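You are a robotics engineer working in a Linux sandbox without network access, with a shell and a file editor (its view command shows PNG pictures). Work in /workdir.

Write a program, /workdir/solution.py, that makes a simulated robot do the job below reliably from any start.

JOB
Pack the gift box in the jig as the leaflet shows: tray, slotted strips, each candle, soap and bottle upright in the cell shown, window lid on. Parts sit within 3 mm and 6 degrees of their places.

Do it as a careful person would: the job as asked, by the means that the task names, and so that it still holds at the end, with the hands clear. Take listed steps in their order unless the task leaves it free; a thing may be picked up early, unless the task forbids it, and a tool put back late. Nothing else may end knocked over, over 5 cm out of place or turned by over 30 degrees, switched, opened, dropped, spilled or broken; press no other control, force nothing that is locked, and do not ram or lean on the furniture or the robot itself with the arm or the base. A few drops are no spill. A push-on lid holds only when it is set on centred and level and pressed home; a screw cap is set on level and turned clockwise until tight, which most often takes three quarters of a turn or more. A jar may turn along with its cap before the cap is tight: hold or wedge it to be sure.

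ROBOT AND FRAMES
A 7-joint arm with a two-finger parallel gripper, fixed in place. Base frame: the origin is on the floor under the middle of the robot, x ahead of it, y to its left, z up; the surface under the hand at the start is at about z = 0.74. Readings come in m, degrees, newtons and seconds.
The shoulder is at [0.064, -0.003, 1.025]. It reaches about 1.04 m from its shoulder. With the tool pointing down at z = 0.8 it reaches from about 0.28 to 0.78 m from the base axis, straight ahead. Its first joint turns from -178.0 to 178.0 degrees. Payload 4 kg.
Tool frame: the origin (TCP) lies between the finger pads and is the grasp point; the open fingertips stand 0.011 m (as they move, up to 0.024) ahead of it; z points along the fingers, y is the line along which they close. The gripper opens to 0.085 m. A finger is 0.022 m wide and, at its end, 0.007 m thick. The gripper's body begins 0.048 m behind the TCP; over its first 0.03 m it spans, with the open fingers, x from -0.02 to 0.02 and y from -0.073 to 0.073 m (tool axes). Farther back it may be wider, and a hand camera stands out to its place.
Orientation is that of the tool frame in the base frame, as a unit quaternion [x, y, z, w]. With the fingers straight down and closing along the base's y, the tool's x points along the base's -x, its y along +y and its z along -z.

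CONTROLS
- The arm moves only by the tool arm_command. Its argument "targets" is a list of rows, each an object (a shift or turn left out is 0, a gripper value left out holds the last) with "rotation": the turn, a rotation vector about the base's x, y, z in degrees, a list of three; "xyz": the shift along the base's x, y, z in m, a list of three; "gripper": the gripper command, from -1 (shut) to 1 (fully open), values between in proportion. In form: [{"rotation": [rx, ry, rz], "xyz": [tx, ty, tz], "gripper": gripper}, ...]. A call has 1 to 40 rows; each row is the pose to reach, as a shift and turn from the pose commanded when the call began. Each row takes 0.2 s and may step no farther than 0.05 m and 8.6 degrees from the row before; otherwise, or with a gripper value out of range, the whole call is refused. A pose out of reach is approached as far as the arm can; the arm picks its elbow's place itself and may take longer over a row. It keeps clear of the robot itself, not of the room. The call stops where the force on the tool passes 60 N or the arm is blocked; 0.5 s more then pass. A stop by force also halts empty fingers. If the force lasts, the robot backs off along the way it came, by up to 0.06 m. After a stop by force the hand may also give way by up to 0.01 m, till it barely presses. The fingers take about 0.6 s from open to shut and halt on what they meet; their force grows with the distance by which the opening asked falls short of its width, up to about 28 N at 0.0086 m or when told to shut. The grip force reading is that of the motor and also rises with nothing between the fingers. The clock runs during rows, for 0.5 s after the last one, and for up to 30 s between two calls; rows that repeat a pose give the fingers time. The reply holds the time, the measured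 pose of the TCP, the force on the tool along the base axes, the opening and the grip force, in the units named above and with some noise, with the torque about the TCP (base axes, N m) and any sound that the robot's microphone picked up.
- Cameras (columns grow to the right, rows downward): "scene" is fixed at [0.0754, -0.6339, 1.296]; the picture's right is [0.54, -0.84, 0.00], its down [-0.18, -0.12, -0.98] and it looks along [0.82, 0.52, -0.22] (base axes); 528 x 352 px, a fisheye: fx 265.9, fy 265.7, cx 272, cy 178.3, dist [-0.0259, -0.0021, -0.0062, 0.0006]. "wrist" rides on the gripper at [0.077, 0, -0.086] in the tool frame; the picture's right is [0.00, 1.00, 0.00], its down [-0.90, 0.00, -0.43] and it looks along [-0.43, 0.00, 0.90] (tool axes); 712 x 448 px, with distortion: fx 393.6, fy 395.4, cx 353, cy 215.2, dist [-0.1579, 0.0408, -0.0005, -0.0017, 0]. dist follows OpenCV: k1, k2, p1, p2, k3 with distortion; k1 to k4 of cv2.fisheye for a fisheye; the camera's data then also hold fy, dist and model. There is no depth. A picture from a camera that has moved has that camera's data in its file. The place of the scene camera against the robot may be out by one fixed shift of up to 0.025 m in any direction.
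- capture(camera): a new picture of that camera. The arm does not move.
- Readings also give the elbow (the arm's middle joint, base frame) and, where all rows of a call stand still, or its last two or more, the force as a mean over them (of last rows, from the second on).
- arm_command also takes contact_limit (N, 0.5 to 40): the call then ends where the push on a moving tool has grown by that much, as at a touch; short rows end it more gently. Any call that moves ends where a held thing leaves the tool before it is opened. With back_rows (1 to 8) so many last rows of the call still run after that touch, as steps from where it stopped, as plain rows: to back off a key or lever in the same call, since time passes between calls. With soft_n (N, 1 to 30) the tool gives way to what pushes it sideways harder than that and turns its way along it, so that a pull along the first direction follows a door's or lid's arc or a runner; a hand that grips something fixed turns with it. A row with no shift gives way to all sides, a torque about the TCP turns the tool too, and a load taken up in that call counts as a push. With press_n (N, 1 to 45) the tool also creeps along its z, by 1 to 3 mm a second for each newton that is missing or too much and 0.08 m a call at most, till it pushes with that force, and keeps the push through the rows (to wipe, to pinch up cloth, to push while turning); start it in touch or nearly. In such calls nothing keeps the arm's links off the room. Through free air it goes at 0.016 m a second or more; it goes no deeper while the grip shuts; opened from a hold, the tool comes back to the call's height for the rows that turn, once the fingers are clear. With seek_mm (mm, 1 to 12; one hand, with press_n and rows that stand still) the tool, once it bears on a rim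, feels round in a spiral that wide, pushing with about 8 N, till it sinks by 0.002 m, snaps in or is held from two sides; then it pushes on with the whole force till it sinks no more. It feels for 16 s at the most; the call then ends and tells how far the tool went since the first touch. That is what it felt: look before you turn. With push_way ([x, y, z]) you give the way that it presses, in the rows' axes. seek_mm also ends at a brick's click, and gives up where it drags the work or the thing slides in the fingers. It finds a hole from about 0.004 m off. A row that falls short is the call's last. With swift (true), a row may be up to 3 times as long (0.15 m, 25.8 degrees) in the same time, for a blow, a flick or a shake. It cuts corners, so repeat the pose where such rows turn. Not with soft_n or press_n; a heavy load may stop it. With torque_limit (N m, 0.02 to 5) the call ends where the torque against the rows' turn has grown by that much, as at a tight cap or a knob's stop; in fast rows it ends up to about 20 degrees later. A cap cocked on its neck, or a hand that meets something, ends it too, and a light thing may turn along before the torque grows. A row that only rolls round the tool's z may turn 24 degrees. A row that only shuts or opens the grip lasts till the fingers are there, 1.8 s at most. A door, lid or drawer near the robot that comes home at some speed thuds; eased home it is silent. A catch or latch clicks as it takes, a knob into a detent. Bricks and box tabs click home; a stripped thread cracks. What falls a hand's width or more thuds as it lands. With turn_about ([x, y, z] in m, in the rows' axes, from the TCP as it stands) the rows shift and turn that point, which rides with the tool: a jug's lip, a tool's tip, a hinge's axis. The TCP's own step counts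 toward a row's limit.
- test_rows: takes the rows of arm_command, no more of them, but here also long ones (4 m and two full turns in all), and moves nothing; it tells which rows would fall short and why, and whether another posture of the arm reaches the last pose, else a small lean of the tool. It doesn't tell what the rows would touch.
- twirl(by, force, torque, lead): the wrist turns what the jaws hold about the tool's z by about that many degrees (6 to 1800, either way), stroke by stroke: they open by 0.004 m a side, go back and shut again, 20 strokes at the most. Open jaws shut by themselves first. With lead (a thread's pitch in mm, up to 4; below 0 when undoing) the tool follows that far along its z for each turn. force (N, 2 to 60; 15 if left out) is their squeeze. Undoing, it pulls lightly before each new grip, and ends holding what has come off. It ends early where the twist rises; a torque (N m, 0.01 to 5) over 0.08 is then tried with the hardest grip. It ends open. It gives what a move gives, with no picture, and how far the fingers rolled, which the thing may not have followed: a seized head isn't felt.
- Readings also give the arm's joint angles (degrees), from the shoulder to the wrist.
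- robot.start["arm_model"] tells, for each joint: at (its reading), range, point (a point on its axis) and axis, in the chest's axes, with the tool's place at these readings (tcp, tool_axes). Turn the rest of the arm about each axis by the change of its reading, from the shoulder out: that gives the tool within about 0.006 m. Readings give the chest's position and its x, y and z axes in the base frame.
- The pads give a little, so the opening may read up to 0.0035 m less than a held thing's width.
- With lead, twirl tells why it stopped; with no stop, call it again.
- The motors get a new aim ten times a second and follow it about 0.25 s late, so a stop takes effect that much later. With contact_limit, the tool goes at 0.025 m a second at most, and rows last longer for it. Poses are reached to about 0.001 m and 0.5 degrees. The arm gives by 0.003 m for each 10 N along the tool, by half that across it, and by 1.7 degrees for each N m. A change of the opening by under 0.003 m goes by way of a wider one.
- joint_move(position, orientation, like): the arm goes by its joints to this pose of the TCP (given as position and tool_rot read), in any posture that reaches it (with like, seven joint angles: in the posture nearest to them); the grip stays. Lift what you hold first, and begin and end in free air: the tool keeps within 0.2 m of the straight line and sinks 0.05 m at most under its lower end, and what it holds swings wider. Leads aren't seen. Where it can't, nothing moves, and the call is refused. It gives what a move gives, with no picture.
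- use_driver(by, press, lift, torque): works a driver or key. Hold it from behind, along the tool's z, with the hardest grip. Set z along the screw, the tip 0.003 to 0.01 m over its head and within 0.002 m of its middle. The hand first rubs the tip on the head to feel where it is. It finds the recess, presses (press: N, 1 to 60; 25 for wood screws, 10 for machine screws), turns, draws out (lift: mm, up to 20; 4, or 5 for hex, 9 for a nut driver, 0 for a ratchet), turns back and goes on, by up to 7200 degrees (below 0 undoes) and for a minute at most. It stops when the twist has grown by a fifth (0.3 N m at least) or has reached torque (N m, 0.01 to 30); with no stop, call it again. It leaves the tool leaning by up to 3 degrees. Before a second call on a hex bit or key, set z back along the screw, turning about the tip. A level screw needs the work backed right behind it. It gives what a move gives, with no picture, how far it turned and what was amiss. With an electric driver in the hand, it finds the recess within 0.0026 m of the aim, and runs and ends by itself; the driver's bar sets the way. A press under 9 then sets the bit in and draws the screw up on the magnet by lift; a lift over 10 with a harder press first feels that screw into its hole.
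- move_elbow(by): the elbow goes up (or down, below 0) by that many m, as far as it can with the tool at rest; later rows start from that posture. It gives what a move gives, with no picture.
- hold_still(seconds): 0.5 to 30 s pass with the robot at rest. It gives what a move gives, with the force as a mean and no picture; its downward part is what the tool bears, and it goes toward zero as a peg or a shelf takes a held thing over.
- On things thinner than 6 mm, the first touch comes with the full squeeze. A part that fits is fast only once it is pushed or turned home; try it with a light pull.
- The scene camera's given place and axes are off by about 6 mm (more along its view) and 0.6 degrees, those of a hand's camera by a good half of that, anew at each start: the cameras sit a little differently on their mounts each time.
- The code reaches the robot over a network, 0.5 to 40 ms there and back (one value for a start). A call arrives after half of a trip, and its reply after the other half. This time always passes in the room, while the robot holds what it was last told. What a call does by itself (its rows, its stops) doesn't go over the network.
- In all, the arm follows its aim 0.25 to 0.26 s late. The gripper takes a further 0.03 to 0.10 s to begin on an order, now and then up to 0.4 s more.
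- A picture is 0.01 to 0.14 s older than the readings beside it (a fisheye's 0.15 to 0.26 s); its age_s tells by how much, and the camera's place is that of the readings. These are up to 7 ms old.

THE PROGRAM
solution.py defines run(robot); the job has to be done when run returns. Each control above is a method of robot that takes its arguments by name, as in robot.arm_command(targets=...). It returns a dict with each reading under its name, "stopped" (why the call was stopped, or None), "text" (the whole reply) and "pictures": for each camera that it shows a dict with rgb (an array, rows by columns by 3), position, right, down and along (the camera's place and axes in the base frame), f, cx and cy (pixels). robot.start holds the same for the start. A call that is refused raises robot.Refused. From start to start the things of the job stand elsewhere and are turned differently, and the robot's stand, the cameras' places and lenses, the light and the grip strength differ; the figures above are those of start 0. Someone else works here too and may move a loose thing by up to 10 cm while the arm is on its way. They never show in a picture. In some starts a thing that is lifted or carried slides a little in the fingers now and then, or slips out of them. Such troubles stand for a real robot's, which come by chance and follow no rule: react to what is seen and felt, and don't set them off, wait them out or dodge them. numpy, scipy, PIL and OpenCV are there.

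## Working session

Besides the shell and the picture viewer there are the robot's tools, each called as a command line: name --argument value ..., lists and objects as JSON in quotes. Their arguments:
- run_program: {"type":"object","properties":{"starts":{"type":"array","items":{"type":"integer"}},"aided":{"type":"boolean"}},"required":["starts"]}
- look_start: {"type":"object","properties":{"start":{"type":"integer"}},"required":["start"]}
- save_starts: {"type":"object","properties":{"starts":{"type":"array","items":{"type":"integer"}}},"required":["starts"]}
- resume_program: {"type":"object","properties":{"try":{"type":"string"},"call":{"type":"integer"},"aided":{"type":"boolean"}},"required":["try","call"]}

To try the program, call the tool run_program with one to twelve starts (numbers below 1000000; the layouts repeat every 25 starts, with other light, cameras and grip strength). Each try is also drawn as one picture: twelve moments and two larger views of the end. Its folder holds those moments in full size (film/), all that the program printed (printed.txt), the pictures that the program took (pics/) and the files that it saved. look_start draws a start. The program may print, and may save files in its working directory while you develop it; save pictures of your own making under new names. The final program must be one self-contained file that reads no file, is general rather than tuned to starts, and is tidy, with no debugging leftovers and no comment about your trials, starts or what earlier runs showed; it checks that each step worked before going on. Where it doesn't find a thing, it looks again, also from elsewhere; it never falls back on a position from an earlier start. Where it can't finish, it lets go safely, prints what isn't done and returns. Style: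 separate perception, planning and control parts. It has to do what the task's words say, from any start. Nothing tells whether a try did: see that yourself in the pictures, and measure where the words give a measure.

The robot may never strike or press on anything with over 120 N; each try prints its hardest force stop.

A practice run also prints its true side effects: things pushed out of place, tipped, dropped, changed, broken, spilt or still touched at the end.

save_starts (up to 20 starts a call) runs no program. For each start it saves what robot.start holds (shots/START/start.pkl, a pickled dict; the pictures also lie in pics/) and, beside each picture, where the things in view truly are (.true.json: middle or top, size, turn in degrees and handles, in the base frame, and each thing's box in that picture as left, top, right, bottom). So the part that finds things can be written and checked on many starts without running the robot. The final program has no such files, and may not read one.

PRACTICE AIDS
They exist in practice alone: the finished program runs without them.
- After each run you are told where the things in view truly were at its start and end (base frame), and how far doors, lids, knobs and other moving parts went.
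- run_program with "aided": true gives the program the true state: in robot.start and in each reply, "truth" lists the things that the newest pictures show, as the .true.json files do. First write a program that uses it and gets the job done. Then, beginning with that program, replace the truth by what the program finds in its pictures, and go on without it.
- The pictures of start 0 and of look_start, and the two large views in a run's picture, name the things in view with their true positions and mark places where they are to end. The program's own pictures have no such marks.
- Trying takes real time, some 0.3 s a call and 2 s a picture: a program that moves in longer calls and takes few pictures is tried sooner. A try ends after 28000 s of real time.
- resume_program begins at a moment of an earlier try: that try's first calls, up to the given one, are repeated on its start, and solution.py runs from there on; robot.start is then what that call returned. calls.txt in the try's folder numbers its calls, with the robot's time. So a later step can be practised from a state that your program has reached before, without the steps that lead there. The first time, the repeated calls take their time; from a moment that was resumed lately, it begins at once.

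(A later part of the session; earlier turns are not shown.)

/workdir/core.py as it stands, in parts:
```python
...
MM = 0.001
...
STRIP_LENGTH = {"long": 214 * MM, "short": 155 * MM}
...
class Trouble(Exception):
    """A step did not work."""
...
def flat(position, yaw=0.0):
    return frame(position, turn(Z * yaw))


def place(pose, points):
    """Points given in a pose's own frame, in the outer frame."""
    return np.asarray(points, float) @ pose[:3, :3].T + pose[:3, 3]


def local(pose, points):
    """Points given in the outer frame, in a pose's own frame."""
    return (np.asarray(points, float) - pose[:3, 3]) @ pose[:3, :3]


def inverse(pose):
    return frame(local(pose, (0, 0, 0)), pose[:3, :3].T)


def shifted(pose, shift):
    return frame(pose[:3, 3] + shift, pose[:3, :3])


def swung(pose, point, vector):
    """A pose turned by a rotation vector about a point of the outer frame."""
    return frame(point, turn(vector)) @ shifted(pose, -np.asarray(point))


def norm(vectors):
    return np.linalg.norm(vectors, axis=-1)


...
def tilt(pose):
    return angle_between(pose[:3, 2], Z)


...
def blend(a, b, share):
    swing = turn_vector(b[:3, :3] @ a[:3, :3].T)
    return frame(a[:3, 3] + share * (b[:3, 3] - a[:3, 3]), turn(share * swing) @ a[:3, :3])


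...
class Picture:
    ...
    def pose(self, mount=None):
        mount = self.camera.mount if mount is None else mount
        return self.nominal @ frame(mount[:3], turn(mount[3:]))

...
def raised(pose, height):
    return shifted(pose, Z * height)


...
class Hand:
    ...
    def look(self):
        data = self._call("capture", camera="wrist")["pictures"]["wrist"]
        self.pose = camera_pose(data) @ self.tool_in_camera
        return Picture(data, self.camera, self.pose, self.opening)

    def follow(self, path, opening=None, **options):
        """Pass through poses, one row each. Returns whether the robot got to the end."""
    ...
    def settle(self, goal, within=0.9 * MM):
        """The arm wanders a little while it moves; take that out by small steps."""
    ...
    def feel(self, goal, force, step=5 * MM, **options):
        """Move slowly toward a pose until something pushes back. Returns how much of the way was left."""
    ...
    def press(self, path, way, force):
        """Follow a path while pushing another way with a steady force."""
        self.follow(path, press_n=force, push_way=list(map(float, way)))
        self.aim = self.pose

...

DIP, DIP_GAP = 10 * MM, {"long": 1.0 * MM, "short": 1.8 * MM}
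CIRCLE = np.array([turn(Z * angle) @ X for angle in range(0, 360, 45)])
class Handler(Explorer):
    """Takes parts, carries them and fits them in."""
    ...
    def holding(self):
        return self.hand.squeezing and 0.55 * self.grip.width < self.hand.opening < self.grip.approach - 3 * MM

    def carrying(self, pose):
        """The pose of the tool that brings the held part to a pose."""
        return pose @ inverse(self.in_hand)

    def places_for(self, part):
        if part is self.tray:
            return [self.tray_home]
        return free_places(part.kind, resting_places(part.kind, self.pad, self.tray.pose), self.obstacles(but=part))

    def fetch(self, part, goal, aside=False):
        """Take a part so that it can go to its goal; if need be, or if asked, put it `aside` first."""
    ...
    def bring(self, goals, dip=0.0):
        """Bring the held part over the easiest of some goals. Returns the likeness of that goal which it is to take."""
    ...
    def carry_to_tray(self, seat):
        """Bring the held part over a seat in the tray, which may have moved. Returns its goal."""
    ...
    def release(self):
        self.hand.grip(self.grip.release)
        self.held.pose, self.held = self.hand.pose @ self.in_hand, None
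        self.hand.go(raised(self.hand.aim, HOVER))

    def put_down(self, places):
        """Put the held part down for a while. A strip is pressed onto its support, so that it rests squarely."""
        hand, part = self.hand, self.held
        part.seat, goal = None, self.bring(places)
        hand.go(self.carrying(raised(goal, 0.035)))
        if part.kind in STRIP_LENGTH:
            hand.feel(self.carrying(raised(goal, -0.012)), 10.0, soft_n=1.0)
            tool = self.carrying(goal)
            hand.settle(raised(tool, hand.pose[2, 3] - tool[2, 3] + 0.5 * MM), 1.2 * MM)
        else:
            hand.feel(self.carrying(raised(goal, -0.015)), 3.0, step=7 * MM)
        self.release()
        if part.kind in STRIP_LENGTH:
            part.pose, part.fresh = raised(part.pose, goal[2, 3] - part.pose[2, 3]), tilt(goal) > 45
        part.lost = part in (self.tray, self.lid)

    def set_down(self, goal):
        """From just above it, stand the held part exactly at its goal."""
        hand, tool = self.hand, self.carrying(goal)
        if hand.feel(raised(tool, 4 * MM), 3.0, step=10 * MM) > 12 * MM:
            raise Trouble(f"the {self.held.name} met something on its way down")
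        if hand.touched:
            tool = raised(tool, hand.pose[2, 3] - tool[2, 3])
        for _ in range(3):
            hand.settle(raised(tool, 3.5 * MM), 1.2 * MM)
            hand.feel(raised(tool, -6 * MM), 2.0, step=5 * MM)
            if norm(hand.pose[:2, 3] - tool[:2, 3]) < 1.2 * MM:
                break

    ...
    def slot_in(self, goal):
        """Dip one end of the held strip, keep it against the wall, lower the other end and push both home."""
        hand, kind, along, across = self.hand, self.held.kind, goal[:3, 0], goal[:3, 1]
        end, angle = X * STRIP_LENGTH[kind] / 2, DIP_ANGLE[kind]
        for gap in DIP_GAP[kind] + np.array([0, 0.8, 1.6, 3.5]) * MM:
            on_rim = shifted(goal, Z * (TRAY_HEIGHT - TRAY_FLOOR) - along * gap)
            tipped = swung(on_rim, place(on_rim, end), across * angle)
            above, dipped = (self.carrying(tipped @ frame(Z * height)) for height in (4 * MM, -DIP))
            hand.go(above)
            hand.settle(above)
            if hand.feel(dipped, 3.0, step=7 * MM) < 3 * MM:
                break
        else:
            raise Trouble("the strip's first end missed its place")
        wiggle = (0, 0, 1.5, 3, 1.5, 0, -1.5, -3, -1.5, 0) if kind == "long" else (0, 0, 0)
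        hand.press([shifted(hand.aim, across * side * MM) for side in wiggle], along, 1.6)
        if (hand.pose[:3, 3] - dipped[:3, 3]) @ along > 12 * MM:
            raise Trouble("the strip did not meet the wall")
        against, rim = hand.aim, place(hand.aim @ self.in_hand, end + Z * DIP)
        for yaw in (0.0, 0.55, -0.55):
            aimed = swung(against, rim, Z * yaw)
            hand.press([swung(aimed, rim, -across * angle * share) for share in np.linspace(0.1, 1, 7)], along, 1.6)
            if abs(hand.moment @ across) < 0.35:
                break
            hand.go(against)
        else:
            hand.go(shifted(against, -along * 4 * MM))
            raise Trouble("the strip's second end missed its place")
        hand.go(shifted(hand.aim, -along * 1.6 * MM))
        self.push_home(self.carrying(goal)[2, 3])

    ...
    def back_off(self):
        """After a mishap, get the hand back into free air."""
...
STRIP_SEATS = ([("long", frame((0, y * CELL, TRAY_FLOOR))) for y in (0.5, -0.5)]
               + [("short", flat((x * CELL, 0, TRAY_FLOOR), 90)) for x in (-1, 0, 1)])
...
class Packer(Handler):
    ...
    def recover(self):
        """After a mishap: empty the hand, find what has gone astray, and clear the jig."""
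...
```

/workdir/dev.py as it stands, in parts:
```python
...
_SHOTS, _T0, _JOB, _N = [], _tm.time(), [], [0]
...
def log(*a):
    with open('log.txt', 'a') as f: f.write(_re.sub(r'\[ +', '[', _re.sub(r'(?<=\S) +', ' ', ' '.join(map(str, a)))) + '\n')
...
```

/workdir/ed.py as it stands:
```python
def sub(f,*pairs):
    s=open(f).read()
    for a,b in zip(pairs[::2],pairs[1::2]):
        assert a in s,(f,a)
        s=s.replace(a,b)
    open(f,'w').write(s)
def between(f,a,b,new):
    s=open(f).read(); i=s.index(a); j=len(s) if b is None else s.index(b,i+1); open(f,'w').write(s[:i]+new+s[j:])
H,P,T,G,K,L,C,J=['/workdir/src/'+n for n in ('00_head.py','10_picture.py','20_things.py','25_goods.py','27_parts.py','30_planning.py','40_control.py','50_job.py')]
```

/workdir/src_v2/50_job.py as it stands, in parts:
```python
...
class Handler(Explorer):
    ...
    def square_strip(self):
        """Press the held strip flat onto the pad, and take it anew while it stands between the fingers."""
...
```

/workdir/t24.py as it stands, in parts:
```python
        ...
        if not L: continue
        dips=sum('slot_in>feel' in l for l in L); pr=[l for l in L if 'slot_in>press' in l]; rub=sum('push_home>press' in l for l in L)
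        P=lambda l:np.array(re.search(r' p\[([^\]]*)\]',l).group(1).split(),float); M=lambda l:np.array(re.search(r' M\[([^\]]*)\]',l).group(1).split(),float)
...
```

```bash
cd /workdir && python3 - <<'E'
from ed import *
sub(J,'DIP, DIP_GAP = 10 * MM, {"long": 1.0 * MM, "short": 1.8 * MM}','DIP, DIP_GAP = 10 * MM, {"long": 8 * MM, "short": 6 * MM}',
'for gap in DIP_GAP[kind] + np.array([0, 0.8, 1.6, 3.5]) * MM:','for gap in DIP_GAP[kind] + np.array([0, 6]) * MM:',
'''        wiggle = (0, 0, 1.5, 3, 1.5, 0, -1.5, -3, -1.5, 0) if kind == "long" else (0, 0, 0)
''','''        wiggle = (0,) * 5 + ((1.5, 3, 1.5, 0, -1.5, -3, -1.5, 0) if kind == "long" else ())
''','@ along > 12 * MM:','@ along > gap + 12 * MM:')
between(J,'    def put_down(','    def set_down(','''    def square_strip(self, places):
        """Press the held strip onto a support, so that it rests squarely. Returns the pose in which it rests."""
        hand, goal = self.hand, self.bring(places)
        hand.go(self.carrying(raised(goal, 0.035)))
        hand.feel(self.carrying(raised(goal, -0.012)), 10.0, soft_n=1.0)
        tool = self.carrying(goal)
        hand.settle(raised(tool, hand.pose[2, 3] - tool[2, 3] + 0.5 * MM), 1.2 * MM)
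        if tilt(goal) < 45:
            self.in_hand = inverse(hand.pose) @ raised(hand.pose @ self.in_hand, tool[2, 3] - hand.pose[2, 3] + 0.5 * MM)
        return goal

    def put_down(self, places):
        """Put the held part down for a while."""
        hand, part = self.hand, self.held
        part.seat = None
        if part.kind in STRIP_LENGTH:
            goal = self.square_strip(places)
        else:
            goal = self.bring(places)
            hand.go(self.carrying(raised(goal, 0.035)))
            hand.feel(self.carrying(raised(goal, -0.015)), 3.0, step=7 * MM)
        self.release()
        if part.kind in STRIP_LENGTH:
            part.pose, part.fresh = raised(part.pose, goal[2, 3] - part.pose[2, 3]), tilt(goal) > 45
        part.lost = part in (self.tray, self.lid)

''')
E
cat > exp/slot.py <<'E'
import random
def go(job):
    hand=job.hand; kind,seat=STRIP_SEATS[_WHICH]
    strip=next(s for s in reversed(job.strips) if s.kind==kind and s.seat is None)
    def truth(tag):
        hand.look(); T=[t for t in _SHOTS[-1]['truth'] if kind in t['name']]; t=min(T,key=lambda t:norm(np.array(t['centre'])-hand.pose[:3,3])); tr=[t for t in _SHOTS.pop()['truth'] if 'tray' in t['name']]
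        log('TRUTH',tag,(local(job.jig,t['centre'])*1000).round(0),t['tilt'],[(local(job.jig,x['centre'])*1000).round(0) for x in tr])
    for ex,ey,yaw in _TRIALS:
        try:
            if not job.held: job.fetch(strip,job.tray.pose@seat)
            goal=job.carry_to_tray(seat)
            log('TRIAL',ex,ey,yaw)
            job.slot_in(goal@flat((ex*MM,ey*MM,0),yaw)); truth('OK')
            hand.feel(raised(hand.aim,0.045),15.0,step=10*MM,soft_n=1.0)
        except Trouble:
            if job.held and job.holding():
                truth('FAIL'); job.back_off()
                with suppress(Trouble): job.square_strip([p for p in job.places_for(strip) if tilt(p)<45])
            else: job.recover()
E
echo "_WHICH=0; _TRIALS=[(0,0,0),(3,0,0),(-4,0,0),(0,1.5,0),(0,-1.5,0),(0,2.5,0),(0,-2.5,0),(2,2,0.3),(-2,-2,-0.3),(0,0,0.7),(0,0,-0.7),(0,3.5,0),(0,-3.5,0),(5,0,0)]" > exp/c.py; python3 res.py 30 5 s05 exp/slot.py exp/c.py
```

```text
try 030_start5 call 51
```

resume_program --try "030_start5" --call 51 --aided true

```text
start 5: the program ran to its end; ended at 295 s after 145 calls; force stops 0; side effects: gift long1 is still touched; picture: runs/036_start5/film.png
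truly, at the start (base frame, m): kraft tray middle [0.677, 0.334, 0.766], turned -46.0 degrees; long strip middle [0.103, 0.681, 0.762], turned -51.0 degrees; long strip middle [0.129, 0.701, 0.762], turned -51.0 degrees; short strip middle [0.026, 0.618, 0.762], turned -51.0 degrees; short strip middle [0.052, 0.639, 0.762], turned -51.0 degrees; short strip middle [0.078, 0.66, 0.762], turned -51.0 degrees; green candle middle [0.239, 0.399, 0.766], turned -60.0 degrees; oil bottle middle [0.541, 0.251, 0.776], turned -95.0 degrees; pink soap middle [0.603, 0.215, 0.773], turned -46.0 degrees; green candle middle [0.636, 0.167, 0.772], turned 44.0 degrees; oil bottle middle [0.434, 0.152, 0.774], turned -158.0 degrees; pink soap middle [0.596, 0.519, 0.767], turned -67.0 degrees; green candle middle [0.777, 0.147, 0.766], turned 64.0 degrees; oil bottle middle [0.611, 0.065, 0.774], turned -167.0 degrees; pink soap middle [0.424, 0.277, 0.773], turned 0.0 degrees; green candle middle [0.341, 0.327, 0.766], turned 143.0 degrees
truly, at the end (base frame, m): kraft tray middle [0.119, 0.677, 0.803], turned -51.0 degrees; long strip middle [0.105, 0.682, 0.762], turned -51.0 degrees; long strip middle [0.07, 0.658, 0.808], turned 129.0 degrees; short strip middle [0.026, 0.619, 0.762], turned -51.0 degrees; green candle middle [0.239, 0.399, 0.766], turned -60.0 degrees; oil bottle middle [0.541, 0.251, 0.776], turned -95.0 degrees; pink soap middle [0.603, 0.215, 0.773], turned -46.0 degrees; green candle middle [0.636, 0.167, 0.772], turned 44.0 degrees; oil bottle middle [0.434, 0.152, 0.774], turned -158.0 degrees; pink soap middle [0.596, 0.519, 0.767], turned -67.0 degrees; green candle middle [0.777, 0.147, 0.766], turned 64.0 degrees; oil bottle middle [0.611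, 0.065, 0.774], turned -167.0 degrees; pink soap middle [0.424, 0.277, 0.773], turned 0.0 degrees; green candle middle [0.341, 0.327, 0.766], turned 143.0 degrees; oil bottle middle [0.854, 0.221, 0.77], turned 137.0 degrees; pink soap middle [0.517, 0.117, 0.773], turned 90.0 degrees
```

```bash
cd /workdir && grep "TRIAL\|TRUTH\|TROUBLE\|slot_in>press\|slot_in>feel\|home>feel\|refit_rim\|^#[0-9]* t[0-9]* feel" runs/036_start5/log.txt | sed 's/slot_in>//; s/ t[0-9]* / /; s/array//g' | cut -c1-140 | head -70
```

```text
    refit_rim tray [1.7 0.7 0. ] yaw 0.03 lean [-0.01 -0.02] moved [1. -0. 0.] [-0. -0. -0.1] 0.95/109 0.95/109
TRIAL 0 0 0
#63 feel n2 e[0.2 -0.2 0.2] 0.4 p[37.9 27.2 79.4] F[0.6 -0. 0.2] M[0.03 -0.02 -0.04] w2.7 
#64 press n13 e[7.1 -0.1 -1.2] 0.4 p[44.9 27.1 80. ] F[-2.3 2.3 -1.4] M[-0.08 0.02 0.12] w2.7 
#65 press n7 e[0.5 0.4 0.3] 0.5 p[41.7 26.7 72.9] F[-3.3 0.2 -0.9] M[-0.04 -0.06 0.04] w2.7 
#67 push_home>feel n7 e[0.9 -0.6 -5.8] 0.0 p[41.1 27.2 46.6] F[0.6 -0. -0.7] M[-0. -0. -0.14] w2.7 STOP row 7: touch 
TRUTH OK [1. 28. 22.] 0 [([0., 0., 20.])]
#69 feel n5 e[-0.3 -0.3 0.2] 0.1 p[40.8 27.4 91.4] F[0.9 -0.6 0.6] M[-0.02 -0.02 0.04] w2.7 
    refit_rim tray [1.5 1. -0. ] yaw -0.09 lean [0.01 0. ] moved [-0.2 0.3 -0. ] [0. 0. -0.1] 0.96/109 0.96/109
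TRIAL 3 0 0
#73 feel n2 e[0.1 -0.2 0.5] 0.3 p[40.7 27.4 79.1] F[-0.8 -0.4 0.5] M[-0. -0.01 -0.02] w2.7 
#74 press n13 e[3.7 0. -0.2] 0.3 p[44.3 27.2 79.4] F[-0.4 0.2 -0.2] M[-0.02 -0.02 0. ] w2.7 
#75 press n7 e[2.2 -0.3 -0.6] 0.2 p[42.7 27.5 73.2] F[-1.5 1.2 -0.4] M[-0.02 -0.08 0.02] w2.7 
#77 push_home>feel n7 e[0.3 0.2 -5.8] 0.0 p[41.4 27.4 46.6] F[-0.2 -0.4 -0.4] M[0.02 -0.06 0.03] w2.7 STOP row 7: touch 
TRUTH OK [1. 28. 22.] 0 [([0., 0., 20.])]
#79 feel n5 e[-0.3 -0.8 -0. ] 0.6 p[41.1 28.2 91.6] F[-0.1 0.8 0.2] M[0.04 0.02 0.03] w2.7 
    refit_rim tray [1.5 0.2 -0. ] yaw 0.12 lean [0.01 -0.03] moved [0. -0.8 -0. ] [0. -0. 0.2] 0.97/111 0.93/107
TRIAL -4 0 0
#83 feel n2 e[0.8 0.3 1.3] 0.1 p[34.1 26.3 78.2] F[0.1 -0.5 0.3] M[-0.04 -0.01 -0.02] w2.7 
#84 press n13 e[11.1 -0.2 0.4] 0.0 p[44.5 26.8 78.1] F[-0.4 0.4 0. ] M[0.01 0.01 -0. ] w2.7 
#85 press n7 e[1.7 0.7 -0.9] 0.2 p[42.4 26.1 72.2] F[-2.2 -0.4 -0.5] M[0.06 -0.04 0.02] w2.7 
#87 push_home>feel n7 e[0.5 -1.1 -5.8] 0.1 p[41.3 27.2 46.6] F[-1.2 3.1 -8.6] M[-0.06 -0.17 0.02] w2.7 
#88 push_home>feel>relax n1 e[0. -0.3 -0.1] 0.2 p[41.3 27.4 46.7] F[-0.6 1.6 -0.7] M[-0.05 -0.15 0.02] w2.7 
TRUTH OK [1. 28. 22.] 0 [([0., 0., 20.])]
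#90 feel n5 e[1.6 -1.5 0.3] 1.8 p[43. 28.9 91.4] F[0.6 -0.1 -0.1] M[0.02 0.02 0.01] w2.7 
    refit_rim tray None 0.09/10 0.25/28
TROUBLE the jig was not seen | measure_tray>measure_jig
TRUTH FAIL [-56. -30. 322.] 12 [([-55., -3., 312.])]
TROUBLE a move ended early (None) | square_strip
TROUBLE a move ended early (None) | carry>bring>travel>travel
TRUTH FAIL [3. 26. 81.] 1 [([2., -0., 69.])]
TROUBLE a move ended early (None) | square_strip
TROUBLE a move ended early (None) | carry>bring>travel>travel
TRUTH FAIL [6. 24. 84.] 2 [([6., -3., 72.])]
TROUBLE a move ended early (None) | square_strip
TROUBLE a move ended early (None) | carry>bring>travel>travel
TRUTH FAIL [4. 24. 85.] 2 [([4., -3., 73.])]
    refit_rim tray None 0.19/23 0.14/17
TROUBLE the tray does not sit in the jig | measure_tray
TRUTH FAIL [-100. -8. 137.] 21 [([-316., -57., 41.])]
    refit_rim tray None 0.14/17 0.29/35
TROUBLE the tray does not sit in the jig | measure_tray
TRUTH FAIL [97. -6. 129.] 27 [([-316., -57., 41.])]
    refit_rim tray None 0.13/18 0.15/21
TROUBLE the tray does not sit in the jig | measure_tray
TRUTH FAIL [97. -7. 130.] 28 [([-316., -52., 40.])]
    refit_rim tray None 0.15/21 0.15/21
TROUBLE the tray does not sit in the jig | measure_tray
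TRUTH FAIL [97. -3. 129.] 28 [([-311., -51., 39.])]
    refit_rim tray None 0.16/21 0.17/23
TROUBLE the tray does not sit in the jig | measure_tray
TRUTH FAIL [96. -6. 129.] 28 [([-308., -46., 38.])]
    refit_rim tray None 0.13/17 0.17/22
TROUBLE the tray does not sit in the jig | measure_tray
TRUTH FAIL [94. -6. 126.] 32 [([-306., -51., 39.])]
    refit_rim tray None 0.14/18 0.15/20
TROUBLE the tray does not sit in the jig | measure_tray
TRUTH FAIL [94. -4. 127.] 32 [([-307., -54., 40.])]
```

```bash
cd /workdir && cat > exp/slot.py <<'E'
def _shallow(self,height):
    hand=self.hand; hand.feel(raised(hand.aim,-9*MM),5.0,step=3*MM,soft_n=1.0)
    if hand.touched: raise Trouble('the strip did not go down')
Handler.push_home=_shallow
def go(job):
    hand=job.hand; kind,seat=STRIP_SEATS[_WHICH]
    strip=next(s for s in reversed(job.strips) if s.kind==kind and s.seat is None)
    def truth(tag):
        hand.look(); T=[t for t in _SHOTS[-1]['truth'] if kind in t['name']]; t=min(T,key=lambda t:norm(np.array(t['centre'])-hand.pose[:3,3])); tr=[t for t in _SHOTS.pop()['truth'] if 'tray' in t['name']]
        log('TRUTH',tag,(local(job.jig,t['centre'])*1000).round(0),t['tilt'],[(local(job.jig,x['centre'])*1000).round(0) for x in tr])
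    for ex,ey,yaw in _TRIALS:
        try:
            if not job.held: job.fetch(strip,job.tray.pose@seat)
            goal=job.carry_to_tray(seat)
            log('TRIAL',ex,ey,yaw)
            job.slot_in(goal@flat((ex*MM,ey*MM,0),yaw)); truth('OK')
            hand.feel(raised(hand.aim,0.028),15.0,step=7*MM,soft_n=1.0)
        except Trouble:
            if job.tray.seat is None: return
            if job.held and job.holding():
                truth('FAIL'); job.back_off()
                with suppress(Trouble): job.square_strip([p for p in job.places_for(strip) if tilt(p)<45])
            else: job.recover()
E
echo "_WHICH=0; _TRIALS=[(0,1.5,0),(0,-1.5,0),(0,2.5,0),(0,-2.5,0),(2,2,0.3),(-2,-2,-0.3),(0,0,0.7),(0,0,-0.7),(0,3.5,0),(0,-3.5,0),(5,0,0),(0,0,1.2),(0,0,-1.2),(0,0,0)]" > exp/c.py; python3 res.py 30 5 s05 exp/slot.py exp/c.py
```

```text
try 030_start5 call 51
```

resume_program --try "030_start5" --call 51 --aided true

```text
start 5: the program ran to its end; ended at 120 s after 31 calls; force stops 0; side effects: gift long1 is still touched; picture: runs/037_start5/film.png
truly, at the start (base frame, m): kraft tray middle [0.677, 0.334, 0.766], turned -46.0 degrees; long strip middle [0.103, 0.681, 0.762], turned -51.0 degrees; long strip middle [0.129, 0.701, 0.762], turned -51.0 degrees; short strip middle [0.026, 0.618, 0.762], turned -51.0 degrees; short strip middle [0.052, 0.639, 0.762], turned -51.0 degrees; short strip middle [0.078, 0.66, 0.762], turned -51.0 degrees; green candle middle [0.239, 0.399, 0.766], turned -60.0 degrees; oil bottle middle [0.541, 0.251, 0.776], turned -95.0 degrees; pink soap middle [0.603, 0.215, 0.773], turned -46.0 degrees; green candle middle [0.636, 0.167, 0.772], turned 44.0 degrees; oil bottle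 middle [0.434, 0.152, 0.774], turned -158.0 degrees; pink soap middle [0.596, 0.519, 0.767], turned -67.0 degrees; green candle middle [0.777, 0.147, 0.766], turned 64.0 degrees; oil bottle middle [0.611, 0.065, 0.774], turned -167.0 degrees; pink soap middle [0.424, 0.277, 0.773], turned 0.0 degrees; green candle middle [0.341, 0.327, 0.766], turned 143.0 degrees
truly, at the end (base frame, m): kraft tray middle [0.386, 0.502, 0.78], turned -45.0 degrees; long strip middle [0.103, 0.681, 0.762], turned -51.0 degrees; long strip middle [0.305, 0.573, 0.89], turned -41.0 degrees; short strip middle [0.026, 0.618, 0.762], turned -51.0 degrees; short strip middle [0.052, 0.639, 0.762], turned -51.0 degrees; short strip middle [0.078, 0.66, 0.762], turned -51.0 degrees; green candle middle [0.239, 0.399, 0.766], turned -60.0 degrees; oil bottle middle [0.541, 0.251, 0.776], turned -95.0 degrees; pink soap middle [0.603, 0.215, 0.773], turned -46.0 degrees; green candle middle [0.636, 0.167, 0.772], turned 44.0 degrees; oil bottle middle [0.434, 0.152, 0.774], turned -158.0 degrees; pink soap middle [0.596, 0.519, 0.767], turned -67.0 degrees; green candle middle [0.777, 0.147, 0.766], turned 64.0 degrees; oil bottle middle [0.611, 0.065, 0.774], turned -167.0 degrees; pink soap middle [0.424, 0.277, 0.773], turned 0.0 degrees; green candle middle [0.341, 0.327, 0.766], turned 143.0 degrees
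```

```bash
cd /workdir && grep "TRIAL\|TRUTH\|TROUBLE\|slot_in>press\|slot_in>feel\|square" runs/037_start5/log.txt | sed 's/slot_in>//; s/ t[0-9]* / /; s/array//g; s/ w[0-9.]* *$//' | cut -c1-120 | head -110
```

```text
TRIAL 0 1.5 0
#62 feel n2 e[-0.4 0. 0.4] 0.4 p[36.2 28.4 79.3] F[0.9 -0.7 -1. ] M[-0.03 0.04 0.01]
#63 press n13 e[8.4 0.4 -0.6] 0.4 p[45.1 27.9 79.4] F[0.3 0.1 -0.1] M[-0.02 0.01 0.03]
#64 press n7 e[0.8 0.2 -0.5] 0.3 p[42. 27.7 73. ] F[-4. 0.1 0.5] M[-0.01 -0.13 0.03]
#66 feel n4 e[-0.1 -0. 0.7] 0.2 p[40.3 27.7 63.3] F[0.4 0.8 1.2] M[-0.04 -0.01 -0.05]
TRUTH OK [-0. 28. 40.] 0 [([-0., 1., 20.])]
TRIAL 0 -1.5 0
#72 feel n2 e[-0.5 0.4 0. ] 0.3 p[36.7 25.2 79.6] F[-0.2 0.3 0.6] M[0.03 0. -0. ]
#73 press n13 e[8.6 -0. -1.4] 0.3 p[45.9 25.7 80.1] F[-0.9 0.4 0.6] M[-0.03 -0.06 0.07]
#74 press n7 e[0.9 0.4 0.4] 0.2 p[43. 25.3 72.9] F[-2.3 -1. -0.5] M[0.03 -0.1 -0.03]
#76 feel n4 e[0.3 -0. -1.5] 0.0 p[41.8 25.3 65.4] F[-3.5 0.2 -1.6] M[-0.02 -0.02 0. ]
TRUTH OK [1. 25. 42.] 0 [([0., -1., 20.])]
TROUBLE the tray does not sit in the jig | measure_tray
```

```bash
cd /workdir && sed -n '/^#74/,$p' runs/037_start5/log.txt | cut -c1-170 | head -24; ls runs | tail -3; diff -r src src_v4 | head -120
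```

```text
#74 t113 slot_in>press n7 e[0.9 0.4 0.4] 0.2 p[43. 25.3 72.9] F[-2.3 -1. -0.5] M[0.03 -0.1 -0.03] w2.7 
#75 t114 slot_in n1 e[0.2 0.1 -0. ] 0.2 p[41.6 25.2 72.9] F[-1.5 -1.6 -0.9] M[0.06 -0.1 -0.03] w2.7 
#76 t116 slot_in>feel n4 e[0.3 -0. -1.5] 0.0 p[41.8 25.3 65.4] F[-3.5 0.2 -1.6] M[-0.02 -0.02 0. ] w2.7 
#77 PIC 3 
TRUTH OK [1. 25. 42.] 0 [array([0., -1., 20.])]
#78 t117 feel n5 e[2.1 0.2 -0.9] 0.1 p[43.5 25.1 92.8] F[-0.1 -0.4 0.4] M[0.03 0. -0.01] w2.7 
#79 t118 carry>bring>travel>travel n3 e[0.6 0.2 0.2] 0.2 p[42. 26.9 121.6] F[-0.2 -0.4 0.1] M[-0.03 -0.03 -0.04] w2.7 
#80 PIC 3 carry
    refit_held long [1.8 27.1 78.6] yaw 0.14 lean [0.14 0.11] moved [-0. -0. -0.] [-0. 0. -0.] 0.98/56 0.98/56 0.83/53
    refit_rim tray None 0.39/44 0.39/44
#81 t120 measure_tray>measure_jig>travel>travel n5 e[-1.5 0.3 -1. ] 0.3 p[-72.8 -5.9 172.2] F[-0.2 0.7 -0.4] M[-0.01 0.04 -0.02] w2.7 
#82 PIC 4 measure_tray>measure_jig
    refit_jig jig [0. -0.2 -0. ] yaw -0.00 lean [0. -0.] moved [0. -0.2 -0. ] [0. -0. -0.] 1.00/78
    refit tray [2.7 -0.4 5.9] yaw -0.43 lean [-0.2 -3.09] moved [2.7 -0.4 5.9] [-0.2 -3.1 -0.4] 0.06/4 0.97/129 0.38/80 0.65/130
TROUBLE the tray does not sit in the jig | measure_tray
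CHECKPOINT end 82 real 65
035_start14
036_start5
037_start5
diff -r src/27_parts.py src_v4/27_parts.py
73c73
<     """The pose of a part between the pads: as it was taken, unless it has clearly slid."""
---
>     """The pose of a part between the pads: as it was taken, unless it has clearly slid or swivelled."""
76c76
<     loose = slack(*np.where(across, 0.3, 4), 0.2, 0.2, 0.5)
---
>     loose = slack(*np.where(across, 0.3, 4), *np.where(across, 3, 0.5))
78c78
<     slides = lattice(12 * MM, 2 * MM) @ tool[:3, [0, 2, 1]].T
---
>     slides, swivels = lattice(12 * MM, 2 * MM) @ tool[:3, [0, 2, 1]].T, range(-20, 21, 4)
83,84c83,84
<         slides = np.outer(np.arange(-14, 15) * MM, part.pose[:3, 0])
<     guesses = scan_edges([part.pose], slides, outline, [picture], MM)
---
>         slides, swivels = np.outer(np.arange(-14, 15) * MM, part.pose[:3, 0]), [0]
>     guesses = scan_edges([swung(part.pose, tool[:3, 3], tool[:3, 1] * angle) for angle in swivels], slides, outline, [picture], MM)
diff -r src/40_control.py src_v4/40_control.py
55,60d54
<     def travel(self, path, opening):
<         """In free air the hand is where it was told to be, which rids its aim of what pressing has left in it."""
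<         self.aim = self.pose
<         self.move(path, opening)
<         self.aim = self.pose
< 
diff -r src/50_job.py src_v4/50_job.py
32c32
<         self.hand.travel(route(self.hand.pose, goal, points, self.obstacles()), opening)
---
>         self.hand.move(route(self.hand.aim, goal, points, self.obstacles()), opening)
174c174
< DIP, DIP_GAP = 10 * MM, {"long": 8 * MM, "short": 6 * MM}
---
> DIP, DIP_GAP = 10 * MM, {"long": 1.0 * MM, "short": 1.8 * MM}
287,297d286
<     def square_strip(self, places):
<         """Press the held strip onto a support, so that it rests squarely. Returns the pose in which it rests."""
<         hand, goal = self.hand, self.bring(places)
<         hand.go(self.carrying(raised(goal, 0.035)))
<         hand.feel(self.carrying(raised(goal, -0.012)), 10.0, soft_n=1.0)
<         tool = self.carrying(goal)
<         hand.settle(raised(tool, hand.pose[2, 3] - tool[2, 3] + 0.5 * MM), 1.2 * MM)
<         if tilt(goal) < 45:
<             self.in_hand = inverse(hand.pose) @ raised(hand.pose @ self.in_hand, tool[2, 3] - hand.pose[2, 3] + 0.5 * MM)
<         return goal
< 
299c288
<         """Put the held part down for a while."""
---
>         """Put the held part down for a while. A strip is pressed onto its support, so that it rests squarely."""
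301c290,291
<         part.seat = None
---
>         part.seat, goal = None, self.bring(places)
>         hand.go(self.carrying(raised(goal, 0.035)))
303c293,295
<             goal = self.square_strip(places)
---
>             hand.feel(self.carrying(raised(goal, -0.012)), 10.0, soft_n=1.0)
>             tool = self.carrying(goal)
>             hand.settle(raised(tool, hand.pose[2, 3] - tool[2, 3] + 0.5 * MM), 1.2 * MM)
305,306d296
<             goal = self.bring(places)
<             hand.go(self.carrying(raised(goal, 0.035)))
367c357
<         for gap in DIP_GAP[kind] + np.array([0, 6]) * MM:
---
>         for gap in DIP_GAP[kind] + np.array([0, 0.8, 1.6, 3.5]) * MM:
377c367
<         wiggle = (0,) * 5 + ((1.5, 3, 1.5, 0, -1.5, -3, -1.5, 0) if kind == "long" else ())
---
>         wiggle = (0, 0, 1.5, 3, 1.5, 0, -1.5, -3, -1.5, 0) if kind == "long" else (0, 0, 0)
379c369
<         if (hand.pose[:3, 3] - dipped[:3, 3]) @ along > gap + 12 * MM:
---
>         if (hand.pose[:3, 3] - dipped[:3, 3]) @ along > 12 * MM:
```

```bash
cd /workdir && python3 - <<'E'
from ed import *
sub('exp/slot.py',"hand.feel(raised(hand.aim,-9*MM),5.0,step=3*MM,soft_n=1.0)","hand.feel(raised(hand.aim,-5*MM),4.0,step=2.5*MM,soft_n=1.0)",
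"            hand.feel(raised(hand.aim,0.028),15.0,step=7*MM,soft_n=1.0)\n",
"""            end=place(hand.pose@job.in_hand,X*STRIP_LENGTH[kind]/2); back=swung(hand.aim,end,goal[:3,1]*8)
            hand.follow([blend(hand.aim,back,k/4) for k in (1,2,3,4)]); hand.go(shifted(hand.aim,-goal[:3,0]*10*MM)); hand.go(raised(hand.aim,0.03))
""")
E
echo "_WHICH=0; _TRIALS=[(0,2.5,0),(0,-2.5,0),(2,2,0.3),(-2,-2,-0.3),(0,0,0.7),(0,0,-0.7),(0,3.5,0),(0,-3.5,0),(5,0,0),(0,0,1.2),(0,0,-1.2),(0,0,0)]" > exp/c.py; python3 res.py 30 5 s05 exp/slot.py exp/c.py
```

```text
try 030_start5 call 51
```

resume_program --try "030_start5" --call 51 --aided true

```text
start 5: the program ran to its end; ended at 336 s after 197 calls; force stops 0; side effects: gift long1 is still touched; picture: runs/038_start5/film.png
truly, at the start (base frame, m): kraft tray middle [0.677, 0.334, 0.766], turned -46.0 degrees; long strip middle [0.103, 0.681, 0.762], turned -51.0 degrees; long strip middle [0.129, 0.701, 0.762], turned -51.0 degrees; short strip middle [0.026, 0.618, 0.762], turned -51.0 degrees; short strip middle [0.052, 0.639, 0.762], turned -51.0 degrees; short strip middle [0.078, 0.66, 0.762], turned -51.0 degrees; green candle middle [0.239, 0.399, 0.766], turned -60.0 degrees; oil bottle middle [0.541, 0.251, 0.776], turned -95.0 degrees; pink soap middle [0.603, 0.215, 0.773], turned -46.0 degrees; green candle middle [0.636, 0.167, 0.772], turned 44.0 degrees; oil bottle middle [0.434, 0.152, 0.774], turned -158.0 degrees; pink soap middle [0.596, 0.519, 0.767], turned -67.0 degrees; green candle middle [0.777, 0.147, 0.766], turned 64.0 degrees; oil bottle middle [0.611, 0.065, 0.774], turned -167.0 degrees; pink soap middle [0.424, 0.277, 0.773], turned 0.0 degrees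; green candle middle [0.341, 0.327, 0.766], turned 143.0 degrees
truly, at the end (base frame, m): kraft tray middle [0.384, 0.505, 0.774], turned -45.0 degrees; long strip middle [0.103, 0.68, 0.762], turned -51.0 degrees; long strip middle [0.399, 0.528, 0.843], turned -45.0 degrees; short strip middle [0.026, 0.618, 0.762], turned -51.0 degrees; short strip middle [0.052, 0.639, 0.762], turned -51.0 degrees; short strip middle [0.078, 0.66, 0.762], turned -51.0 degrees; green candle middle [0.239, 0.399, 0.766], turned -60.0 degrees; oil bottle middle [0.541, 0.251, 0.776], turned -95.0 degrees; pink soap middle [0.603, 0.215, 0.773], turned -46.0 degrees; green candle middle [0.636, 0.167, 0.772], turned 44.0 degrees; oil bottle middle [0.434, 0.152, 0.774], turned -158.0 degrees; pink soap middle [0.596, 0.519, 0.767], turned -67.0 degrees; green candle middle [0.777, 0.147, 0.766], turned 64.0 degrees; oil bottle middle [0.611, 0.065, 0.774], turned -167.0 degrees; pink soap middle [0.424, 0.277, 0.773], turned 0.0 degrees; green candle middle [0.341, 0.327, 0.766], turned 143.0 degrees
```

```bash
cd /workdir && grep "TRIAL\|TRUTH\|TROUBLE\|slot_in>press\|slot_in>feel\|square" runs/038_start5/log.txt | sed 's/slot_in>//; s/ t[0-9]* / /; s/array//g; s/ w[0-9.]* *$//' | cut -c1-120 | head -110
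```

```text
TRIAL 0 2.5 0
#62 feel n2 e[0.7 -0.9 -1.8] 0.2 p[35.7 30.4 81.3] F[-0.4 0.8 0.2] M[0.01 -0.01 0.03]
#63 press n13 e[8.9 -0.4 -2.5] 0.4 p[44. 29.9 81.1] F[-1.8 1.1 -0.4] M[-0.01 -0.03 0.03]
#64 press n7 e[0.2 -0.1 -1.8] 0.9 p[40.3 30. 75.8] F[-1.6 -0.4 -3.2] M[-0.03 -0.47 -0. ]
#66 press n7 e[0.2 -0.3 -0.8] 0.2 p[40.4 29.6 74.8] F[-2.5 1.5 -4.1] M[-0.02 -0.5 0.01]
#68 press n7 e[0.5 0.6 0.4] 0.1 p[40.6 30. 73.6] F[-1.3 0.8 -3.7] M[-0.03 -0.53 -0. ]
TROUBLE the strip's second end missed its place | slot_in
TRUTH FAIL [-2. 30. 60.] 8 [([0., 0., 20.])]
#74 square_strip>bring>travel>travel n11 e[-0.2 0.4 0.4] 0.2 p[-278. -36.2 115.1] F[-0. -0.1 -0.6] M[-0.01 -0.01 0.03]
#75 square_strip n3 e[-0.3 0.4 0.2] 0.3 p[-278. -36.3 75.3] F[-0.3 0.2 -0.5] M[0.04 0.01 0.02]
#76 square_strip>feel n10 e[-1.2 -0.2 -10.4] 0.6 p[-278.9 -35.6 38.9] F[-0.2 -0.3 -0.5] M[0.02 0.04 0.02] w3.0 STOP row 
#77 square_strip>settle n1 e[-0. 0.4 -0.2] 0.4 p[-278. -36.2 39.5] F[0.1 -0.4 -1. ] M[0.03 0.05 -0.04]
TRIAL 0 -2.5 0
#82 feel n2 e[0.3 -0.5 -0.5] 0.1 p[35.8 24.8 78.6] F[-0.8 0.3 0.2] M[0. -0.01 0.01]
#83 press n13 e[8.8 -0. -1.5] 0.2 p[44.4 24.3 78.7] F[-2.3 1.6 0.4] M[-0.01 -0.02 0.09]
#84 press n7 e[-0. 0.3 -2.2] 0.9 p[40.7 24. 73.8] F[-1.9 -0.3 -2.5] M[-0.02 -0.49 0.02]
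#86 press n7 e[-0.1 -0.7 -1. ] 0.4 p[40.6 24.3 72.6] F[-1.8 1.2 -4.1] M[-0. -0.47 -0.02]
#88 press n7 e[0.2 -0.7 0.5] 0.4 p[40.9 25.6 71.1] F[-2.5 -0.5 -3.8] M[0.02 -0.42 -0.07]
TROUBLE the strip's second end missed its place | slot_in
TRUTH FAIL [-3. 24. 60.] 9 [([0., 0., 20.])]
#94 square_strip>bring>travel>travel n11 e[-0. -0.6 -0.1] 0.5 p[-279.9 -53.1 114.1] F[0.6 0.2 -0.3] M[0.02 0.02 -0.01]
#95 square_strip n3 e[0.5 0.3 -0. ] 0.2 p[-279.5 -54.1 74. ] F[-0.4 -0.2 -0.7] M[0.01 -0.02 -0.03]
#96 square_strip>feel n10 e[-0.9 0. -11.7] 0.9 p[-280.9 -53.7 38.7] F[0.1 -0.3 -1.7] M[0. -0.16 0.03] w3.0 STOP row 10: 
#97 square_strip>settle n1 e[-1.2 0.3 -0.1] 0.2 p[-281.4 -53.9 39.2] F[-0.6 0.1 0.3] M[0.04 0.07 -0.01]
#98 square_strip>settle n1 e[1.4 0.4 -0.3] 0.3 p[-278.8 -54.3 39.5] F[-0.1 -0.6 0.3] M[0.01 -0.02 -0.02]
#99 square_strip>settle n1 e[-0.6 -1. 0.3] 0.5 p[-280.2 -52.8 39. ] F[0.3 -0.8 -2.4] M[0.05 0.16 -0.03]
TRIAL 2 2 0.3
#103 feel n2 e[0.1 -0.3 -0.6] 0.6 p[38.4 29. 78.2] F[-0.8 -0.1 -1.1] M[0.01 0.01 -0. ]
#104 press n13 e[6.7 0.3 -1.2] 0.8 p[45. 28.4 78.1] F[-2.1 2. -0. ] M[-0.06 -0.08 0.12]
#105 press n7 e[0. -0.8 -2.1] 0.4 p[41.4 29.2 73.1] F[-0.6 1.8 -4.3] M[-0.08 -0.5 0.01]
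#107 press n7 e[0.1 0.1 -0.4] 0.1 p[41.5 27.7 71.5] F[-1. 1.3 -2.5] M[-0.02 -0.45 0.04]
#109 press n7 e[0.1 0.1 0.7] 0.2 p[41.5 29. 70.4] F[-2.6 1.9 -3.7] M[-0.06 -0.55 -0.16]
TROUBLE the strip's second end missed its place | slot_in
TRUTH FAIL [-1. 29. 60.] 9 [([1., 1., 20.])]
#115 square_strip>bring>travel>travel n11 e[-0.9 1.1 0.9] 0.2 p[-280.7 -54.8 112.6] F[-0.3 0.7 0. ] M[0.02 0.03 0.02]
#116 square_strip n3 e[-0. -1. -0.3] 0.3 p[-279.7 -52.8 73.8] F[-0.2 0.5 -0.8] M[-0.04 0. 0.04]
#117 square_strip>feel n10 e[-1.2 -1.2 -11.8] 0.7 p[-280.8 -52.5 38.3] F[0.1 -0.7 -0.8] M[-0. 0.05 0.01] w2.6 STOP row 1
#118 square_strip>settle n1 e[-0.1 -0.6 -0.1] 0.4 p[-280. -53. 38.8] F[-0.3 -0.5 -0.7] M[-0.01 0.06 -0.01]
TRIAL -2 -2 -0.3
#122 feel n2 e[-0.7 -0.7 0.7] 0.2 p[32.6 25.5 76.8] F[-0.4 -0.4 0.1] M[-0.03 0. -0.03]
#123 press n13 e[10.9 -1. -0.9] 0.2 p[44.3 25.7 77.2] F[-0.9 0.7 -0.6] M[0. 0.03 0.01]
#124 press n7 e[0.7 0.9 -2.6] 1.2 p[41.5 24.9 72.7] F[-2.2 2.6 -5. ] M[-0.05 -0.52 0. ]
#126 press n7 e[0.6 -0.5 -1.2] 0.3 p[41.3 25.6 71.3] F[-1. 2.5 -6.5] M[-0.08 -0.46 -0.04]
#128 press n7 e[2.1 0.1 3.5] 0.7 p[42.9 26.3 66.6] F[0.6 -0.7 -0.8] M[0.01 -0.13 -0.06]
#130 feel n3 e[-0.4 0.1 -0.8] 0.3 p[40.8 26.2 62.4] F[2.7 2. -0.9] M[-0.05 -0.11 -0.11]
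TRUTH OK [-0. 26. 43.] 4 [([-1., 0., 21.])]
TRIAL 0 0 0.7
#139 feel n2 e[-0.2 0.1 0.2] 0.2 p[35.1 25.9 77.2] F[-0.5 0.3 0.1] M[0.01 -0.01 0.01]
#140 press n13 e[11.8 -0.2 -1.3] 0.2 p[47.1 26.3 77.4] F[-0.3 0.2 0.3] M[-0.02 -0.02 -0.02]
#141 press n7 e[1.4 -0.3 -0.6] 0.2 p[45. 26.6 70.9] F[-3.3 0.4 -1.5] M[-0.03 -0.07 0.08]
#143 feel n3 e[0.7 0.1 -2.1] 0.5 p[44.1 26.5 68. ] F[-3.1 -0.6 -3.6] M[0.02 0.21 0.1 ]
TRUTH OK [3. 26. 49.] 4 [([1., 1., 21.])]
TRIAL 0 0 -0.7
#152 feel n2 e[0.1 -0.4 -0.4] 0.4 p[35.7 26.7 77.8] F[0.1 1. -0.1] M[0.01 0.04 0.02]
#153 press n13 e[10.3 0.5 -1.5] 0.5 p[46.1 25.7 77.9] F[-2.5 0.7 0.1] M[-0.02 -0.03 0.05]
#154 press n7 e[-0.2 -0.7 0.3] 0.1 p[42.3 26.4 70.5] F[-3.3 -1.4 -0.6] M[-0. -0.07 -0.07]
#156 feel n3 e[0.8 0.4 -1. ] 0.4 p[41.5 26. 66.5] F[-2.1 -0. -2.8] M[0. -0.13 0. ]
TRUTH OK [-0. 28. 48.] 5 [([1., -0., 20.])]
TRIAL 0 3.5 0
#165 feel n2 e[0.1 0. -0.3] 0.4 p[36.2 29.6 77.7] F[-0. -0.1 0.2] M[0. 0. 0.03]
#166 press n13 e[10.1 1.1 -1.9] 0.6 p[46.4 28.5 78.2] F[-2.3 0.6 -0.3] M[0. -0.07 0.04]
#167 press n7 e[-0.6 -1.2 -0.2] 0.4 p[42.1 29.8 71.4] F[-4.5 -0.9 -1.7] M[0.01 -0.11 0.03]
#169 feel n3 e[0.7 -0.2 -1.5] 0.3 p[41.2 30. 67.9] F[-2.6 -0.6 -3.1] M[-0.01 0.09 0.01]
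TRUTH OK [-0. 31. 49.] 5 [([1., 1., 20.])]
TRIAL 0 -3.5 0
#178 feel n3 e[0. -0.2 1.1] 0.1 p[35.9 23.7 76.3] F[0.3 -0.4 -0.1] M[-0.02 0.03 -0.04]
#179 press n13 e[9.5 0.4 -0.6] 0.3 p[45.4 23.1 77. ] F[-1.9 -0.6 0.1] M[-0.02 -0.06 0.02]
#180 press n7 e[-0.2 -0.8 -0.3] 0.6 p[41.8 23.9 70.2] F[-2.8 -0.5 -1.4] M[0. -0.13 -0.01]
#182 feel n3 e[1.5 -0.8 -2.2] 0.3 p[41.7 24.7 67.4] F[-0.2 -0.4 -0.8] M[0.02 -0.05 -0. ] w2.9 STOP row 3: touch 
TROUBLE the strip did not go down | slot_in
TRUTH FAIL [0. 24. 49.] 5 [([2., 0., 20.])]
#185 square_strip>bring>travel>travel n11 e[-1.2 0.5 0.1] 0.3 p[-280.8 -54.2 113.2] F[0.4 0.9 -0.2] M[-0.01 0.01 -0.01]
#186 square_strip n3 e[0.4 0.2 1.2] 0.3 p[-279.2 -54.1 72.1] F[0.9 0.1 0.1] M[-0.01 0.03 0.01]
#187 square_strip>feel n10 e[-0.7 -0.4 -11.9] 0.6 p[-280.2 -53.3 38.2] F[-0.3 -0.7 0.6] M[-0.03 0. -0.01] w2.9 STOP row 
#188 square_strip>settle n1 e[0.1 0.1 0.5] 0.4 p[-279.6 -53.8 38.1] F[0.2 -1. 0.6] M[-0. 0.04 -0.01]
#189 square_strip>settle n1 e[0.1 -0.2 -0. ] 0.4 p[-279.5 -53.7 38.6] F[-0. 0.4 -0.7] M[0.02 0.08 -0.01]
TRIAL 5 0 0
#195 feel n2 e[-0.6 -0.7 0.2] 0.4 p[40.3 27.4 77.1] F[0.9 0.4 0.3] M[-0. 0.03 -0.01]
#196 press n13 e[6.5 -0.3 -0.9] 0.4 p[47.4 27. 77.5] F[0.9 0.4 0.3] M[-0.01 -0.01 0.05]
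#197 press n7 e[2.3 -0.2 0.8] 0.3 p[46.2 27.2 69.6] F[-2.4 -1. -1.4] M[0. -0.06 0.02]
#199 feel n3 e[-0.2 0.1 -1.9] 0.1 p[44.4 27.2 66.5] F[-2.8 0.3 -2.2] M[-0.04 0.01 0.05]
TRUTH OK [3. 27. 45.] 1 [([2., 0., 22.])]
TRIAL 0 0 1.2
#207 feel n3 e[0.2 0.8 0.3] 0.1 p[35.8 26.7 76.9] F[-0.5 0.3 0.3] M[-0.02 0.05 -0.02]
#208 press n13 e[11.2 1. -1.1] 0.3 p[46.8 26.7 77.2] F[-0.3 1.5 -0.6] M[-0.02 0.02 0.11]
#209 press n7 e[0.1 -0.6 -0.3] 0.4 p[43.5 27.3 70.4] F[-4.1 1. -1.9] M[-0.02 -0.04 0.22]
#211 feel n3 e[1.5 0.2 0.3] 0.2 p[43.4 27.1 65.1] F[-0.9 0.4 -1.8] M[-0.06 -0.02 0.08]
TRUTH OK [2. 27. 41.] 2 [([2., 0., 20.])]
TRIAL 0 0 -1.2
#220 feel n3 e[-0.6 1. 0.7] 0.4 p[34.3 25.5 76.7] F[0.6 0.1 -0.1] M[0.02 -0.01 -0.01]
#221 press n13 e[9.7 0.6 -0.6] 0.4 p[44.7 25.7 77. ] F[-1.7 -0.1 -0. ] M[0.02 -0.01 0.03]
#222 press n7 e[0.8 -1.2 -4.4] 0.8 p[42. 27. 74.3] F[-1.3 1. -5.4] M[-0.05 -0.48 -0.08]
#224 press n7 e[0.8 0.1 -0.1] 0.5 p[41.9 25. 70. ] F[-2.3 1.2 -4.8] M[-0.06 -0.53 -0.02]
#226 press n7 e[0.8 0.6 0.8] 0.7 p[42. 25.8 69.1] F[-1. 0.2 -3.7] M[-0. -0.51 -0.04]
TROUBLE the strip's second end missed its place | slot_in
TRUTH FAIL [-2. 27. 59.] 10 [([2., 0., 20.])]
#232 square_strip>bring>travel>travel n11 e[-1. 0.4 0.3] 0.4 p[-281.1 -53.9 112.9] F[-0. -0.1 0.7] M[0.03 -0.02 0.02]
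#233 square_strip n3 e[0.7 -0.9 -0. ] 0.1 p[-279.3 -52.8 73.2] F[-0.5 0.2 0.6] M[0.02 0.02 0.02]
#234 square_strip>feel n10 e[-0.5 -1.5 -13. ] 0.6 p[-280.4 -52.1 39.2] F[0.1 -0.2 -1.2] M[0.03 -0.07 0.01] w2.6 STOP row
#235 square_strip>settle n1 e[-0.2 0.3 0.3] 0.5 p[-280.4 -53.6 39.3] F[0.5 -0.3 -0.4] M[-0. -0.04 0.04]
#236 square_strip>settle n1 e[-0.3 -0. -0.1] 0.1 p[-280.4 -53.6 39.7] F[-0.3 0.7 -0.3] M[0.03 0.05 0.02]
TRIAL 0 0 0
#240 feel n2 e[-0.8 1.1 -0.2] 0.3 p[35.5 26.2 78.6] F[-0.7 0.2 -0.7] M[-0.02 0. -0.01]
#241 press n13 e[9.3 0.8 -1.1] 0.3 p[45.6 26.6 78.5] F[-2.3 0.7 0.7] M[-0.01 -0.09 -0.02]
#242 press n7 e[2.8 -0.4 -0.2] 0.4 p[44.7 27. 71.6] F[-1.4 0.4 1.1] M[-0.01 -0.06 0.07]
#244 feel n3 e[1. 0.1 0.5] 0.2 p[44.2 26.9 66.1] F[0.4 0. -0.4] M[0. 0.01 0.02]
TRUTH OK [3. 27. 43.] 1 [([2., 0., 20.])]
```

```bash
cd /workdir && python3 - <<'E'
from ed import *
between(J,'        for yaw in (0.0, 0.55, -0.55):','        hand.go(shifted(hand.aim, -along * 1.6 * MM))','''        hand.press([swung(against, rim, -across * angle * share) for share in np.linspace(0.1, 1, 7)], along, 1.6)
        lowered = hand.aim
        for yaw in (0.7, -0.7, 1.5, -1.5, None):
            if abs(hand.moment @ across) < 0.3:
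                break
            if yaw is None:
                hand.go(shifted(against, -along * 4 * MM))
                raise Trouble("the strip's second end missed its place")
            hand.press([blend(hand.aim, swung(lowered, rim, Z * yaw), share) for share in (0.4, 0.8, 1)], along, 1.6)
''')
sub('exp/slot.py',"hand.go(raised(hand.aim,0.03))\n","hand.go(raised(hand.aim,0.03))\n            if _TILT[0]>1: job.square_strip([p for p in job.places_for(strip) if tilt(p)<45])\n","        log('TRUTH'","        _TILT[0]=t['tilt']; log('TRUTH'","def go(job):","_TILT=[0]\ndef go(job):")
E
echo "_WHICH=0; _TRIALS=[(0,2.5,0),(0,-2.5,0),(2,2,0.3),(-2,-2,-0.3),(0,0,0.8),(0,0,-0.8),(0,3.5,0),(0,-3.5,0),(0,0,1.2),(0,0,-1.2),(0,2,-0.5),(0,-2,0.5)]" > exp/c.py; python3 res.py 30 5 s05 exp/slot.py exp/c.py
```

```text
try 030_start5 call 51
```

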